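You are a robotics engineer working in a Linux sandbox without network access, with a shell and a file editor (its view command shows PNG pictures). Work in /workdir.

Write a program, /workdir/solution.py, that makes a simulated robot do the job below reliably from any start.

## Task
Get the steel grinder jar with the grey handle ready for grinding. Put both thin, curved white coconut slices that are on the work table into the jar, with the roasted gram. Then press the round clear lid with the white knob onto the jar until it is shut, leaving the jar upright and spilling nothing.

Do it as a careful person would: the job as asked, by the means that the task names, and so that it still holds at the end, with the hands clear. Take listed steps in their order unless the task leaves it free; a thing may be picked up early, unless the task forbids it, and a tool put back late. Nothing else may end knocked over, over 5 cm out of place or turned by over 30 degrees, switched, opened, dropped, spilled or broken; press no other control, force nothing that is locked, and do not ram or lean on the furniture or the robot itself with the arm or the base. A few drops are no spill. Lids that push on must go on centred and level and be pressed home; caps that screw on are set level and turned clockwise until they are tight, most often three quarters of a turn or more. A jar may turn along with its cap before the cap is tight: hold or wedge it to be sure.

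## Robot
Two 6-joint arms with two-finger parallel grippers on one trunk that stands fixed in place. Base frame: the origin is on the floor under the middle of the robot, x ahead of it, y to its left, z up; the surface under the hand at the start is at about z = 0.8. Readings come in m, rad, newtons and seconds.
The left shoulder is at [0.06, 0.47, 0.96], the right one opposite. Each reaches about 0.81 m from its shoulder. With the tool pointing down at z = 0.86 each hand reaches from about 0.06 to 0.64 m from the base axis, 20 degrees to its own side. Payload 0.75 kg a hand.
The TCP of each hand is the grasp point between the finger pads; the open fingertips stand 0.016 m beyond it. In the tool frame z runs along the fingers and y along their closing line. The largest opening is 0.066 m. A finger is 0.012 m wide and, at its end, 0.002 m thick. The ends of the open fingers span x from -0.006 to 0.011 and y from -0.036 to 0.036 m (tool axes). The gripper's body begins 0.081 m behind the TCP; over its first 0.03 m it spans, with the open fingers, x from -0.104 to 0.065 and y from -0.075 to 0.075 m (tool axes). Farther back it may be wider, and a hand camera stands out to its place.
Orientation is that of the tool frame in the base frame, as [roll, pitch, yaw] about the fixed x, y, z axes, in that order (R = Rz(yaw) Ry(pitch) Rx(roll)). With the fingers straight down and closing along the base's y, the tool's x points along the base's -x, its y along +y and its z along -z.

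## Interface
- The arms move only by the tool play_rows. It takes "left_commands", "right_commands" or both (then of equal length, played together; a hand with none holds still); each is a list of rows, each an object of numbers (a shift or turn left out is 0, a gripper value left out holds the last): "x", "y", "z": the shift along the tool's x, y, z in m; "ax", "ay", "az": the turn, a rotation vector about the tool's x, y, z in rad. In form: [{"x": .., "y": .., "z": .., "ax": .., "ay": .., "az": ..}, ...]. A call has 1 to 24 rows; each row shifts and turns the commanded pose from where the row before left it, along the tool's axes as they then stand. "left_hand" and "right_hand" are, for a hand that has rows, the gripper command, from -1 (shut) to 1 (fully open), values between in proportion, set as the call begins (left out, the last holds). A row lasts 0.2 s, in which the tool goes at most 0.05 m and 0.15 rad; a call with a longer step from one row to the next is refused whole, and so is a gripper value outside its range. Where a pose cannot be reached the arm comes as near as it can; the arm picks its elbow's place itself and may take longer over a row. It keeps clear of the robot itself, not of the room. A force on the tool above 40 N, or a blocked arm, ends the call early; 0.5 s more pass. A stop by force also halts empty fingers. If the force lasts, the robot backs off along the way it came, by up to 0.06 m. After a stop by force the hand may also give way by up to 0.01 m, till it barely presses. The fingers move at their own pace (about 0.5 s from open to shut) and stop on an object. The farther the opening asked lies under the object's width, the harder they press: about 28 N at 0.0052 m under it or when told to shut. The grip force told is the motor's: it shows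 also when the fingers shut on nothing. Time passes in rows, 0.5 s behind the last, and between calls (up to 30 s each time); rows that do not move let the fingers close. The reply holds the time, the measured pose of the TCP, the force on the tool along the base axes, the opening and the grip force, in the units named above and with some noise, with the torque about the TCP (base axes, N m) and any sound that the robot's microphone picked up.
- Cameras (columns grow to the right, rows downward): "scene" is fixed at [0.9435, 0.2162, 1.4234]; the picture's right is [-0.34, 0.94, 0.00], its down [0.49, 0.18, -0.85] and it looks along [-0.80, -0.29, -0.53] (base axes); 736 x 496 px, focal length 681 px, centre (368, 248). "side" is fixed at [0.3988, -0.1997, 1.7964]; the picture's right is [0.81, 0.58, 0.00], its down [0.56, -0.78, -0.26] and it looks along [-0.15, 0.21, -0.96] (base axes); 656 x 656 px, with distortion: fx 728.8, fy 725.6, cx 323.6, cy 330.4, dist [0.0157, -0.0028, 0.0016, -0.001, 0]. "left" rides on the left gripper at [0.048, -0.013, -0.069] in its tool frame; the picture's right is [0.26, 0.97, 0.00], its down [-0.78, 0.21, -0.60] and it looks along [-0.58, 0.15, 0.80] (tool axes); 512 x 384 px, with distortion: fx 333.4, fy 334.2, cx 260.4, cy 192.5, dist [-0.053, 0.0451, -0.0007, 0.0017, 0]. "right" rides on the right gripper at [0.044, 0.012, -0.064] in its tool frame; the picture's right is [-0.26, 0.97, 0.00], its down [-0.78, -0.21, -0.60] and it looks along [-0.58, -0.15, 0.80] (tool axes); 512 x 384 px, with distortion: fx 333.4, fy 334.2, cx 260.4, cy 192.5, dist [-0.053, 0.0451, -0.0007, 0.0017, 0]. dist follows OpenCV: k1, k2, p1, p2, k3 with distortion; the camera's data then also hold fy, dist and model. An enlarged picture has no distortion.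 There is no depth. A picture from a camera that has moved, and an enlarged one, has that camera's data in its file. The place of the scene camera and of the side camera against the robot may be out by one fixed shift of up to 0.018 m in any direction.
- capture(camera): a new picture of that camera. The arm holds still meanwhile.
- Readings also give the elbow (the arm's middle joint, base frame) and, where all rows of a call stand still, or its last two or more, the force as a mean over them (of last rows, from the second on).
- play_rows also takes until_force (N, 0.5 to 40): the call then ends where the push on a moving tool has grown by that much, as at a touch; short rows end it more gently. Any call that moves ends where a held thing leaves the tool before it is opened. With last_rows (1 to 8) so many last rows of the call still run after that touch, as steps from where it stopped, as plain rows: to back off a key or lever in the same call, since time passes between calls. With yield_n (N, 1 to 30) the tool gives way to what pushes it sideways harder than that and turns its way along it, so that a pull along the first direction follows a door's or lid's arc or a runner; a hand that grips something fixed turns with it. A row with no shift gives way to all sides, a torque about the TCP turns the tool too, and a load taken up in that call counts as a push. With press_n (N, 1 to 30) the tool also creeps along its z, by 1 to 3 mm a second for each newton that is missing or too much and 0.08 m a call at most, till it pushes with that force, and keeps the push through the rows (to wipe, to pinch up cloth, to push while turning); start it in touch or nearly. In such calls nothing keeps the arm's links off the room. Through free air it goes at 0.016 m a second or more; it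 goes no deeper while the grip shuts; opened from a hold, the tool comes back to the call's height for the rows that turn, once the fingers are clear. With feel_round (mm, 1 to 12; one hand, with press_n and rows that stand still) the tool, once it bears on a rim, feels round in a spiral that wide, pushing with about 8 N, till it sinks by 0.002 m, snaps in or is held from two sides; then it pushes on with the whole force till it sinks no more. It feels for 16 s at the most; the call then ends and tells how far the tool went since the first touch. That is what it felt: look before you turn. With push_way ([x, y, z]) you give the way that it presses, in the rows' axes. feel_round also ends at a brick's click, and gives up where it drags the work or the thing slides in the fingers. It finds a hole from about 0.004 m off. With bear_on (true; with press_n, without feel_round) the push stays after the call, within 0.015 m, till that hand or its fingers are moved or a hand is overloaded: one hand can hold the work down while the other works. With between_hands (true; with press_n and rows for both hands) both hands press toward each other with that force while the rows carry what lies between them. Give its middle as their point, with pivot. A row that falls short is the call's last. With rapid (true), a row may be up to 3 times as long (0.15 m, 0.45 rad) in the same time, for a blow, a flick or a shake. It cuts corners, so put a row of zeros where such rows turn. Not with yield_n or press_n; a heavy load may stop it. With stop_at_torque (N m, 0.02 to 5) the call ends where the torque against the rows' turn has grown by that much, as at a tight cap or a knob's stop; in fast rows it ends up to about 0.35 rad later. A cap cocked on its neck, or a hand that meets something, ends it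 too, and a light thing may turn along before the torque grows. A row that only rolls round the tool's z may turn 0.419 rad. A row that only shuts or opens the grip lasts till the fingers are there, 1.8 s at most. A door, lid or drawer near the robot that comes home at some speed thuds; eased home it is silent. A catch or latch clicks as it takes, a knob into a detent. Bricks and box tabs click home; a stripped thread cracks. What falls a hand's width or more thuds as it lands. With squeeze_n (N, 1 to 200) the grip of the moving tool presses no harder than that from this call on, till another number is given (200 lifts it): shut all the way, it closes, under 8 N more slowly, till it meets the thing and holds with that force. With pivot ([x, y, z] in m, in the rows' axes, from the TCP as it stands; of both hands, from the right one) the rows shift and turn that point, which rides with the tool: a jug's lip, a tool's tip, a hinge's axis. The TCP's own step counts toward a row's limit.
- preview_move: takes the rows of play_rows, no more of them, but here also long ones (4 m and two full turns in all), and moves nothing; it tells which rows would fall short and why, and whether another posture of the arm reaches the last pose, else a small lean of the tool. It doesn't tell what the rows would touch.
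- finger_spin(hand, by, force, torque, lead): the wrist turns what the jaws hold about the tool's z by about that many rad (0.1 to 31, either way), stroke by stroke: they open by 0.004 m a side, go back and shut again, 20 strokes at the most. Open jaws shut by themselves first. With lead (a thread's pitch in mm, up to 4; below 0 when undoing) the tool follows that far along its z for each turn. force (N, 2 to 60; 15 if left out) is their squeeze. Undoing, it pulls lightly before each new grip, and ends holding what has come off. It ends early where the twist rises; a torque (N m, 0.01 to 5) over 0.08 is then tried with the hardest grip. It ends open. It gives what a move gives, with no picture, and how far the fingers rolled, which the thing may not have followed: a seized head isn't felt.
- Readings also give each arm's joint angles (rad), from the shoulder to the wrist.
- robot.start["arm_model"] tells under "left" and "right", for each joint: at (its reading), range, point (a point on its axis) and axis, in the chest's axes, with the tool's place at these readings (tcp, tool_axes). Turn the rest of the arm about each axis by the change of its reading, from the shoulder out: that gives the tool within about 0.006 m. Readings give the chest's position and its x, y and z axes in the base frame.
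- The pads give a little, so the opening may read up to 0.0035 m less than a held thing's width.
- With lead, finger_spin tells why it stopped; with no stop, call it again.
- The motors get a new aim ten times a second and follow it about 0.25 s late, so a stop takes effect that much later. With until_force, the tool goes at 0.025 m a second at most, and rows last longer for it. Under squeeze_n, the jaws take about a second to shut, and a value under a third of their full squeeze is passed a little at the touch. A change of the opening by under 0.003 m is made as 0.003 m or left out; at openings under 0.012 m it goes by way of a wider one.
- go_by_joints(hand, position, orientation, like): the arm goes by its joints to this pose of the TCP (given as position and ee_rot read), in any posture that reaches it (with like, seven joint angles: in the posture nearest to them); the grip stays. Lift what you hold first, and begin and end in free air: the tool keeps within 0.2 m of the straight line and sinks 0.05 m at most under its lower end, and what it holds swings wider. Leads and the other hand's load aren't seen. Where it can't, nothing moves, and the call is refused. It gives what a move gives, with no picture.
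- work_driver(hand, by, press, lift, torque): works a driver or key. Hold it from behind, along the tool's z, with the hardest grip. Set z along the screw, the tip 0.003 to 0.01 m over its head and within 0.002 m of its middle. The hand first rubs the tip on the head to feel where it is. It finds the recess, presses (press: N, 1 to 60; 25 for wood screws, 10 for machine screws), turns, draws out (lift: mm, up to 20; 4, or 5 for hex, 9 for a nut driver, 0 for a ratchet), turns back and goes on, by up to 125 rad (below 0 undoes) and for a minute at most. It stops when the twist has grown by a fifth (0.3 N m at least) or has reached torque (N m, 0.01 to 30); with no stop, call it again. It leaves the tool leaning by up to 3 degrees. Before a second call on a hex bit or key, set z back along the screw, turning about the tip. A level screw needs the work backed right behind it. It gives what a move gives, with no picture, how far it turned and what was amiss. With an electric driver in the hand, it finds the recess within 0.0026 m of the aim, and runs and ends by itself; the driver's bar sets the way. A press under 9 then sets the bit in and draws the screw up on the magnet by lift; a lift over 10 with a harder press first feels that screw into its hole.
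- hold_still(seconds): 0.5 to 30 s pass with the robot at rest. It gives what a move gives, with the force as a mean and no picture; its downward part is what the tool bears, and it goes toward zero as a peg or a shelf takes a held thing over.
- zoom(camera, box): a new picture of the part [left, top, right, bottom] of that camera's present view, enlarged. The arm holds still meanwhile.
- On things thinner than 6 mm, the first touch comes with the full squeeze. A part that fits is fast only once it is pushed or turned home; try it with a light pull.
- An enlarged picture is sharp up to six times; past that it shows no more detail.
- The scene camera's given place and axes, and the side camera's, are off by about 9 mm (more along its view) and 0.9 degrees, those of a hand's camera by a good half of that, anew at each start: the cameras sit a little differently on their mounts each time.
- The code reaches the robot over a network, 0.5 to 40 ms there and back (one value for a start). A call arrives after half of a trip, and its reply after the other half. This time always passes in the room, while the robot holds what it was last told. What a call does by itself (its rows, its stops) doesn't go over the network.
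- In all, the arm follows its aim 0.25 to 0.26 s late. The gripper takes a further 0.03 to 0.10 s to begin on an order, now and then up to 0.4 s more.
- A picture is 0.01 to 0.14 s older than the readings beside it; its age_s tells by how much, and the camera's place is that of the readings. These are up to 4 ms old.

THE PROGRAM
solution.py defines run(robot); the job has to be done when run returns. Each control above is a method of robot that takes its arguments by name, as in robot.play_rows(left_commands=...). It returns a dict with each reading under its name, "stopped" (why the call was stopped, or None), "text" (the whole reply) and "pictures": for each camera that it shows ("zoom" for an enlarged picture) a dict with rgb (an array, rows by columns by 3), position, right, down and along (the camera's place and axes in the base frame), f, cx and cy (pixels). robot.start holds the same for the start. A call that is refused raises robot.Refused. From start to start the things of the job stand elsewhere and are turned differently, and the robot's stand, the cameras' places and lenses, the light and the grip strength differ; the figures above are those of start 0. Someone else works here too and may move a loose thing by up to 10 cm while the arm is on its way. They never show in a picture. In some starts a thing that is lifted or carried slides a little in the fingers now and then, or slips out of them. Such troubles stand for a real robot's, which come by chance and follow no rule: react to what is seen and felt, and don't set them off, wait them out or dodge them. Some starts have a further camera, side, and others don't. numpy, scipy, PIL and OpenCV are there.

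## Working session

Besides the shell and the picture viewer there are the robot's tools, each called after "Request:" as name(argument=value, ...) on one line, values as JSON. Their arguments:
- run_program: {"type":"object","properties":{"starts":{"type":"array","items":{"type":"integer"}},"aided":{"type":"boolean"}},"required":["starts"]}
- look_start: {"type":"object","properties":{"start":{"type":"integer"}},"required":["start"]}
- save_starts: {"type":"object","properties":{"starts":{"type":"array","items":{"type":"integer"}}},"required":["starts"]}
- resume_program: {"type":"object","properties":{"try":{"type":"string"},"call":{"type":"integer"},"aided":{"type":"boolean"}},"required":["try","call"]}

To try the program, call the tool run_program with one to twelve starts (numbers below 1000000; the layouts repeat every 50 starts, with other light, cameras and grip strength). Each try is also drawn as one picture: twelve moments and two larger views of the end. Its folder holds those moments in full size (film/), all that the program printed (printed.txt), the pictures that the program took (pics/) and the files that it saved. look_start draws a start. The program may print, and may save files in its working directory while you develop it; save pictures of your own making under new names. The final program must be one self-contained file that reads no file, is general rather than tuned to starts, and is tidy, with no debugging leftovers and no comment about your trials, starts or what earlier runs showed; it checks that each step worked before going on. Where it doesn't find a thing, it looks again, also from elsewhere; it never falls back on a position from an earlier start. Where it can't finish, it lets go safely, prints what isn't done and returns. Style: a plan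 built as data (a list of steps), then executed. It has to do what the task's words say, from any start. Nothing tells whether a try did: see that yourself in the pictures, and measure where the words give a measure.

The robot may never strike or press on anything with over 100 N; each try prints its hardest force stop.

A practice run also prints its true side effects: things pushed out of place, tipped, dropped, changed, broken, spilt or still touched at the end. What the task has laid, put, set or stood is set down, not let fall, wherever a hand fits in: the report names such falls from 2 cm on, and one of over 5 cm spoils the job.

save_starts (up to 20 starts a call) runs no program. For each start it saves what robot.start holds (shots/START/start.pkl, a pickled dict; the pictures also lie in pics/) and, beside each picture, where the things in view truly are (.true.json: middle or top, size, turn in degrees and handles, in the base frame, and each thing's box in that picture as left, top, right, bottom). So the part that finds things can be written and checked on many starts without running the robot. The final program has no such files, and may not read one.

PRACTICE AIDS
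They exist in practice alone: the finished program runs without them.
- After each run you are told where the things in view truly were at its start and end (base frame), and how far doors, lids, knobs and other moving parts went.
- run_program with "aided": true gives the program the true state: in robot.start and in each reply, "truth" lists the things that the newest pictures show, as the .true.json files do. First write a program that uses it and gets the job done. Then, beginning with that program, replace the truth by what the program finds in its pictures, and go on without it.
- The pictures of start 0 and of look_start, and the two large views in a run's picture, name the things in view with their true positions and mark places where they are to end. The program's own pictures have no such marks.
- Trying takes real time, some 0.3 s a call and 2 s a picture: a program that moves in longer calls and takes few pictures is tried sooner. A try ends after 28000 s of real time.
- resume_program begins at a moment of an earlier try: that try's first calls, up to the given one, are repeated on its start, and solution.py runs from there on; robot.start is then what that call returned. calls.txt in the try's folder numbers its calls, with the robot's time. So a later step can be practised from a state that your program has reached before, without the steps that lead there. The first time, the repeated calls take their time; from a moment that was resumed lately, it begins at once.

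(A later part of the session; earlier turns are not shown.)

```bash
cd /workdir; cat dev/build.sh; ls runs | tail -20; cat dev/e30.py
```

```text
#!/bin/bash
# no arg: final; "dbg": with logging wrapper; further args: more files appended
cd /workdir; cat dev/src/*.py > solution.py; for f in "$@"; do cat dev/$f.py >> solution.py; done; python3 -c "import ast;ast.parse(open('solution.py').read())"
079_start44
080_start1
080_start16
080_start19
080_start24
081_start100
081_start101
081_start102
081_start103
081_start104
081_start105
081_start106
081_start107
082_start107
083_start1
083_start16
083_start19
083_start2
083_start21
083_start24

import random, json
_OUT=open('res.jsonl','w')
def _get(p): return [v for k,v in _ST['last'].items() if k.startswith(p)][0]
def _exp(robot):
    job=Job(robot); rnd=random.Random(int(robot.start['left_position'][0]*1e6)+5)
    K='coconut slice0.05'
    def bring(arm):
        outward=job.gateway(arm,arm.pose[:3,3]); first=True; home=arm.pose
        for low in (.003,.005,.007,.009):
            jar=job.jar
            drop=cheapest(arm,slice_drops(jar,arm.load,outward),jar,job.lid)
            c=drop and cheapest(arm,rim_crossings(jar,drop.pose,arm.load,outward),jar,job.lid)
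            if c is None: return job.set_down(arm)
            if first: job.post_watcher(arm,arm.pose[:3,3],c.pose[:3,3]); job.carry(arm,c.pose); first=False; job.check_jar(arm); c=c.shifted((job.jar-jar)[:3,3])
            inside=(place(c.way[0],FINGERTIP)-job.jar[:3,3])@outward+.003
            R=dict(n=_ST['n'],low=low*1e3,pitch=round(np.degrees(c.pitch)),roll=round(np.degrees(np.arcsin(c.pose[2,1]))),steps=[]); j0=_get('jar spindle')[0]
            b=arm.load.foot-arm.load.points.mean(0); R['trail']=round(np.degrees(np.arccos(np.clip(outward@c.pose[:3,:3]@b/np.linalg.norm(b),-1,1))))
            try:
                ds=np.arange(inside,.095,.011)[::-1]
                arm.move(over_the_rim(job.jar,c.pose,arm.load,.108*outward,.01-low),.012)
                for d in ds:
                    room=.0015+.11*(d-inside)-low
                    p=over_the_rim(job.jar,c.pose,arm.load,d*outward,room); arm.move(p,.012)
                    s=_get(K)
                    R['steps'].append((round(d*1e3),round((.007+room+(arm.pose-p)[2,3])*1e3,1),round(arm.opening*1e3,1),s[1],round((s[0][2]-place(arm.pose,FINGERTIP)[2])*1e3),round(s[0][2]*1e3)))
                arm.move(shifted(arm.pose,UP*.013),.012)
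                job.watch(arm); R['jar']=_mm(_get('jar spindle')[0]-j0).tolist(); R['tilt']=_get(K)[1]
                R['out']=1
                arm.move(over_the_rim(job.jar,c.pose,arm.load,.12*outward,.008),.02); R['out']=2
            finally: print(json.dumps(R),file=_OUT,flush=True)
            if np.abs(R['jar']).max()>1: break
        spot=_HOME[0]+[rnd.uniform(-.02,.02),rnd.uniform(-.02,.02),0]
        for _ in range(20):
            p=hand_pose(spot,heading_of(arm.pose)+rnd.uniform(-1.5,1.5),0,point=arm.load.foot)
            if cheapest(arm,[Option(0,p)],job.jar,job.lid): break
        job.carry(arm,arm.raised(p,.025)); arm.lower(shifted(p,UP*.003)); job.let_go(arm)
        views=[]; arm.grip(OPEN)
        for dx,dy in ((-.05,-.045),(-.05,.045),(-.11,0)):
            q=hand_pose([max(spot[0]+dx,.22),spot[1]+dy,1.0],0.0,np.radians(-15))
            if arm.joints_for(q) is not None: arm.move(q); views.append(job.look(arm))
        g=Grid.around(spot[:2],.07,.001)
        _NEXT[:]=[a for a in find_slices(paleness(views,g,(place(job.jar,JAR_BODY),)),g,False) if not a.tight]
    job.bring_slice=bring
    _HOME=[]; _NEXT=[]; others=[]
    while _ST['t']<1500:
        try:
            if not _NEXT:
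                job.free_hands(); job.survey(); _NEXT[:]=[a for a in job.slices if not a.tight]; others=[a for a in job.slices if a.tight]
                if not _NEXT: break
            if not _HOME:
                homes=[np.array([job.table.near_edge+dx,y,TABLE]) for dx in (.15,.12,.18) for y in (-.17,-.22,-.27)]
                _HOME.append(max(homes,key=lambda h:min(.1,apart(h,job.jar[:3,3])-.1,*[apart(h,a.middle) for a in others])))
            job.slices=_NEXT[:1]+others; del _NEXT[:]; job.tried=[]; job.load_slice()
        except Trouble as e: _log('trouble',e)
_run=_exp
_KEEP=False
_V=type('L',(list,),dict(append=lambda s,v:None,extend=lambda s,v:None))()
_fin=run
def run(robot):
    try: _fin(robot)
    except pickle.PicklingError: pass
```

```bash
cd /workdir; wc -l dev/src/*.py; cat dev/src/6_plan.py
```

```text
  123 dev/src/1_head.py
   79 dev/src/2_view.py
  245 dev/src/3_arm.py
  157 dev/src/4_calib.py
  297 dev/src/5_detect.py
  206 dev/src/6_plan.py
  587 dev/src/7_job.py
 1694 total


# ------------------------------------------------------------------------ choosing hand poses

PITCHES = np.radians([0, -10, 10, -20, 20, -30, 30])
HEADINGS = np.radians(np.arange(0, 360, 15))
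NO_POINTS = np.zeros((0, 3))
PUSH_OPENING = 0.012
PUSH_LEANS = np.radians([(pitch, 0) for pitch in range(-40, 41, 10)] + [(0, roll) for roll in (-20, 20, -38, 38)]
                        + list(product((-25, 25), (-25, 25))))     # pitch and roll
LID_OPENING = 0.055
KNOB = np.array([0.0, 0.0, 0.045])      # where the TCP grips the lid, from the lid's foot
ROOM = 0.006                            # the least that the hand keeps from the things
TRUNK = (0.185, 0.835)                  # the x of the front of the robot's base plate, and the z of its top
CLIMB = 0.145                           # how far from the jar's middle a slice is raised to the rim
GATE = 0.07                             # and where it begins to cross it
SLOPE = (0.0015, 0.012)                 # how high it is over the rim once across, and at first


@dataclass(frozen=True)
class Load:
    """A thing in the fingers."""
    pitch: float            # of the hand when the thing is level
    foot: np.ndarray        # a point that it stands on, in the tool frame
    points: np.ndarray      # its outline, in the tool frame
    width: float
    sag: float = 0.0        # how far it may swing down under the fingertips


@dataclass(frozen=True)
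class Option:
    """A pose of the hand for some purpose; the more awkward, the more it costs."""
    cost: float
    pose: np.ndarray
    pitch: float = 0.0
    opening: float = OPEN
    way: tuple = ()         # further poses that the hand has to pass
    load: Load = None       # what the fingers will hold

    def shifted(self, shift):
        return replace(self, pose=shifted(self.pose, shift), way=tuple(shifted(pose, shift) for pose in self.way))

    def holding(self, foot, points, *sizes):
        to_tool = np.linalg.inv(self.pose)
        return replace(self, load=Load(self.pitch, place(to_tool, foot), place(to_tool, points), *sizes))


@lru_cache
def hand_surface(opening):
    """Points all over the fingers, the camera and the gripper's body."""
    sections = [finger_corners(side, opening).reshape(-1, 4, 3) for side in (-1, 1)]
    fingers = [np.linspace(finger[:-1], finger[1:], 6).reshape(-1, 3) for finger in sections]
    parts = [box(np.linspace(back, front, 8), np.linspace(-half, half, round(half / 0.005)), (z, z - 0.015, z - 0.03))
             for back, front, half, z in HAND_PARTS]
    return np.vstack(fingers + parts)


def clearance(points, jar, lid=None):
    """The least distance from these points to the jar, the lid and the robot's body."""
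    def over(sideways, upward):
        return np.hypot(np.maximum(sideways, 0), np.maximum(upward, 0)).min()

    x, y, z = place(np.linalg.inv(jar), points).T
    radius = np.hypot(x, y)
    least = min(over(np.abs(radius - 0.056) - 0.004, z - JAR_TOP), over(radius - 0.066, z - 0.04),
                over(np.max([0.053 - x, x - 0.104 - 0.14 * z, np.abs(y) - 0.016], 0), z - 0.113),
                over(points[:, 0] - TRUNK[0], points[:, 2] - TRUNK[1]))
    if lid is not None:
        x, y, z = place(np.linalg.inv(lid), points).T
        least = min(least, over(np.hypot(x, y) - 0.06, z - 0.02), over(np.hypot(x, y) - 0.016, z - 0.047))
    return least


def fingertips_at(spot, heading, pitch, roll=0.0):
    """The hand's pose with its fingertips round a spot of the table, and their lowest edge on it."""
    height = 0.005 * abs(np.sin(pitch)) + (PUSH_OPENING / 2 + 0.002) * abs(np.sin(roll))
    return hand_pose(spot + UP * height, heading, pitch, roll, FINGERTIP)


def cross_grasps(arc):
    """Grasps across a slice. It is so thin that only upright fingers, their tips on the table, can lift it."""
    for way, side, skew in product(np.linspace(-0.012, 0.012, 5), (-1, 1), np.radians([0, -10, 10, -20, 20])):
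        pose = fingertips_at(arc.at(way), arc.facing + way / arc.radius + side * np.pi / 2 + skew, 0.0)
        grasp = Option((130 * way) ** 2 + 6 * abs(skew), pose, 0.0, 0.022)
        yield grasp.holding(arc.middle, arc.outline, 0.007, 0.007)


def end_grasps(arc, pitch=0.0):
    """Grasps on both ends of a slice so tightly curved that, pinched across, it would roll over."""
    spot = (arc.line[0] + arc.line[-1]) / 2 + 0.003 * direction(arc.facing)
    for flip in (np.pi, 0.0):
        grasp = Option(12 * pitch + 2.0 * (flip == 0), fingertips_at(spot, arc.facing + flip, pitch), pitch)
        yield grasp.holding(arc.middle, arc.outline, 0.042)


def makeshift_grasps(arc):
    """Less secure grasps on a tightly curved slice, for when no better one can be had."""
    yield from end_grasps(arc, np.radians(10))
    for grasp in cross_grasps(arc):
        yield replace(grasp, cost=grasp.cost + 6)


def slice_pushes(arc, shift, aside, cost):
    """Strokes of the fingertips along the table, so far off a slice's middle, that push it by about `shift`."""
    angle = np.arctan2(shift[1], shift[0])
    ahead, across = direction(angle), direction(angle + np.pi / 2)
    lane = arc.line.mean(0) + aside * across
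    along, off = (arc.line - lane) @ ahead, np.abs((arc.line - lane) @ across)
    if off.min() > 0.004:
        return
    start = lane + ahead * (along[off < 0.013].min() - 0.016)
    for heading, (pitch, roll) in product(angle + HEADINGS[::2], PUSH_LEANS):
        pose = fingertips_at(start, heading, pitch, roll)
        askew = abs(np.sin(heading - angle)) + np.sin(arc.facing - angle) ** 2
        way = tuple(shifted(pose, share * (shift + 0.01 * ahead)) for share in np.linspace(0, 1, 9)[1:])
        yield Option(cost + 2 * abs(pitch) + 4 * abs(roll) + 1.5 * askew, pose, pitch, PUSH_OPENING, way)


def over_the_rim(jar, pose, load, offset, room=0.0065):
    """The pose shifted so that a slice has so much room over the jar's rim, and is so far off its middle."""
    lowest = place(pose, np.vstack([load.points, fingertips(load.width)]))[:, 2].min() - load.sag
    shift = (jar[:3, 3] + offset - place(pose, FINGERTIP)) * [1, 1, 0]
    return shifted(pose, shift + UP * (TABLE + JAR_TOP + room - lowest))


def slice_drops(jar, load, outward):
    """Poses that hold a slice just over the gram, when it has come over the rim from `outward`.

    The fingertips stay over the spindle's top. The slice gets under the rim soonest with its back trailing.
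    """
    opening = max(round(load.width + 0.006, 3), 0.018)
    asides, rolls = ((0.0,), (0,)) if load.width > 0.02 else ((0.0, -0.012, 0.012), (0, -10, 10, -20, 20))
    back, tips = load.foot - load.points.mean(0), fingertips(opening)
    for heading, pitch, roll, ahead, aside in product(HEADINGS, PITCHES, np.radians(rolls), (-0.001, 0.007), asides):
        pose = hand_pose(jar[:3, 3] + UP * JAR_TOP, heading, pitch, roll, (ahead, aside, -0.017))
        x, y, z = (place(pose, load.points) - jar[:3, 3] * [1, 1, 0]).T
        radii = np.hypot(x, y)
        if radii.max() < 0.045:
            way = tuple(over_the_rim(jar, pose, load, distance * outward) for distance in (CLIMB, GATE))
            floor = np.where(radii < 0.016, SPINDLE + 0.004, GRAM + 0.006)
            lift = max((floor - z).max(), SPINDLE + 0.004 - place(pose, tips)[:, 2].min())
            cost = (3 * abs(pitch) + 3 * abs(roll) + max(1 - radii.min() / 0.012, 0)
                    + 0.5 * (1 - outward @ pose[:3, :3] @ back / np.linalg.norm(back)))
            for height in lift + np.array([0.0, 0.002, 0.005, 0.01]):
                fall = z.mean() + height - GRAM
                yield Option(cost + 400 * (fall - 0.013), shifted(pose, UP * height), pitch, opening, way)


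def rim_crossings(jar, drop, load, outward):
    """Ways for a slice from beside the jar, over its rim, under it again as soon as may be, and on to a drop.

    A slice that slips high over the open jar falls far, so the cost grows with the length and
    the height of that stretch.
    """
    body = hand_surface(round(load.width, 3))
    body = np.vstack([body[body[:, 2] > -0.005], load.points])
    rolls = (0,) if load.width > 0.02 else (0, -10, 10, -20, 20)
    for swing, pitch, roll in product(np.radians(np.arange(-75, 76, 15)), PITCHES, np.radians(rolls)):
        hand = hand_pose(np.zeros(3), heading_of(drop) + swing, pitch, roll)
        climb = over_the_rim(jar, hand, load, CLIMB * outward, SLOPE[1])
        middle = place(climb, load.points.mean(0)) - jar[:3, 3] - UP * JAR_TOP
        for length in np.arange(0.01, 0.07, 0.002):
            dipped = shifted(climb, (JAR_RIM.radius - length - middle @ outward) * outward - UP * (middle[2] + 0.003))
            if clearance(place(dipped, body), jar) > ROOM:
                break
        way = tuple(between(dipped, shifted(drop, UP * 0.01), share) for share in (0, 1 / 3, 2 / 3))
        yield Option(2e4 * length * (middle[2] - 0.009) + 0.3 * abs(swing), climb, pitch, round(load.width, 3), way)


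def knob_grasps(lid, pitches):
    """Grasps on the knob of a lid at this pose; leaning toward the camera spoils its view."""
    for heading, pitch in product(HEADINGS, pitches):
        pose = lid @ hand_pose(KNOB, heading, pitch, point=(0.002, 0.0, 0.0))
        grasp = Option(3 * abs(pitch) + 10 * max(pitch, 0), pose, pitch, LID_OPENING)
        yield grasp.holding(lid[:3, 3], place(lid, LID_BODY), 0.028)


def viewpoints(target, distance, slant, pitch):
    """Poses from which the hand's camera sees a target at this distance and slant from above."""
    for heading in HEADINGS:
        eye = target + distance * (UP * np.cos(slant) - direction(heading) * np.sin(slant))
        yield Option(distance * 10 + slant * 5, hand_pose(eye, heading, pitch, point=CAMERA), pitch)


def cheapest(arm, options, jar, lid=None):
    """The cheapest option that an arm can come down to clear of jar and lid, or None."""
    twist, ranked = arm.twist(arm.pose), []
    for option in options:
        poses = option.pose, *option.way[:1], *option.way[-1:]
        stretch = max(np.linalg.norm(arm.wrist(pose) + UP * 0.02) for pose in poses)
        if stretch < WRIST_REACH - 0.003 and all(abs(arm.twist(pose)) < 2.9 for pose in poses):
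            strain = 70 * max(stretch - 0.562, 0) + 0.2 * abs(arm.twist(option.pose) - twist)
            ranked.append(replace(option, cost=option.cost + strain))
    best = None
    for option in sorted(ranked, key=lambda option: option.cost):
        if best and option.cost >= best.cost:
            break
        body = hand_surface(option.opening)
        if all(clearance(place(pose, body), jar, lid) > ROOM for pose in (option.pose, *option.way)):
            way = arm.way_up(option.pose)
            room = clearance(np.vstack([place(pose, body) for pose in way]), jar, lid)
            cost = option.cost + 400 * max(0.013 - room, 0)
            if room > ROOM and (not best or cost < best.cost):
                if all(arm.joints_for(pose) is not None for pose in (way[0], way[-1], *option.way)):
                    best = replace(option, cost=cost)
    return best
```

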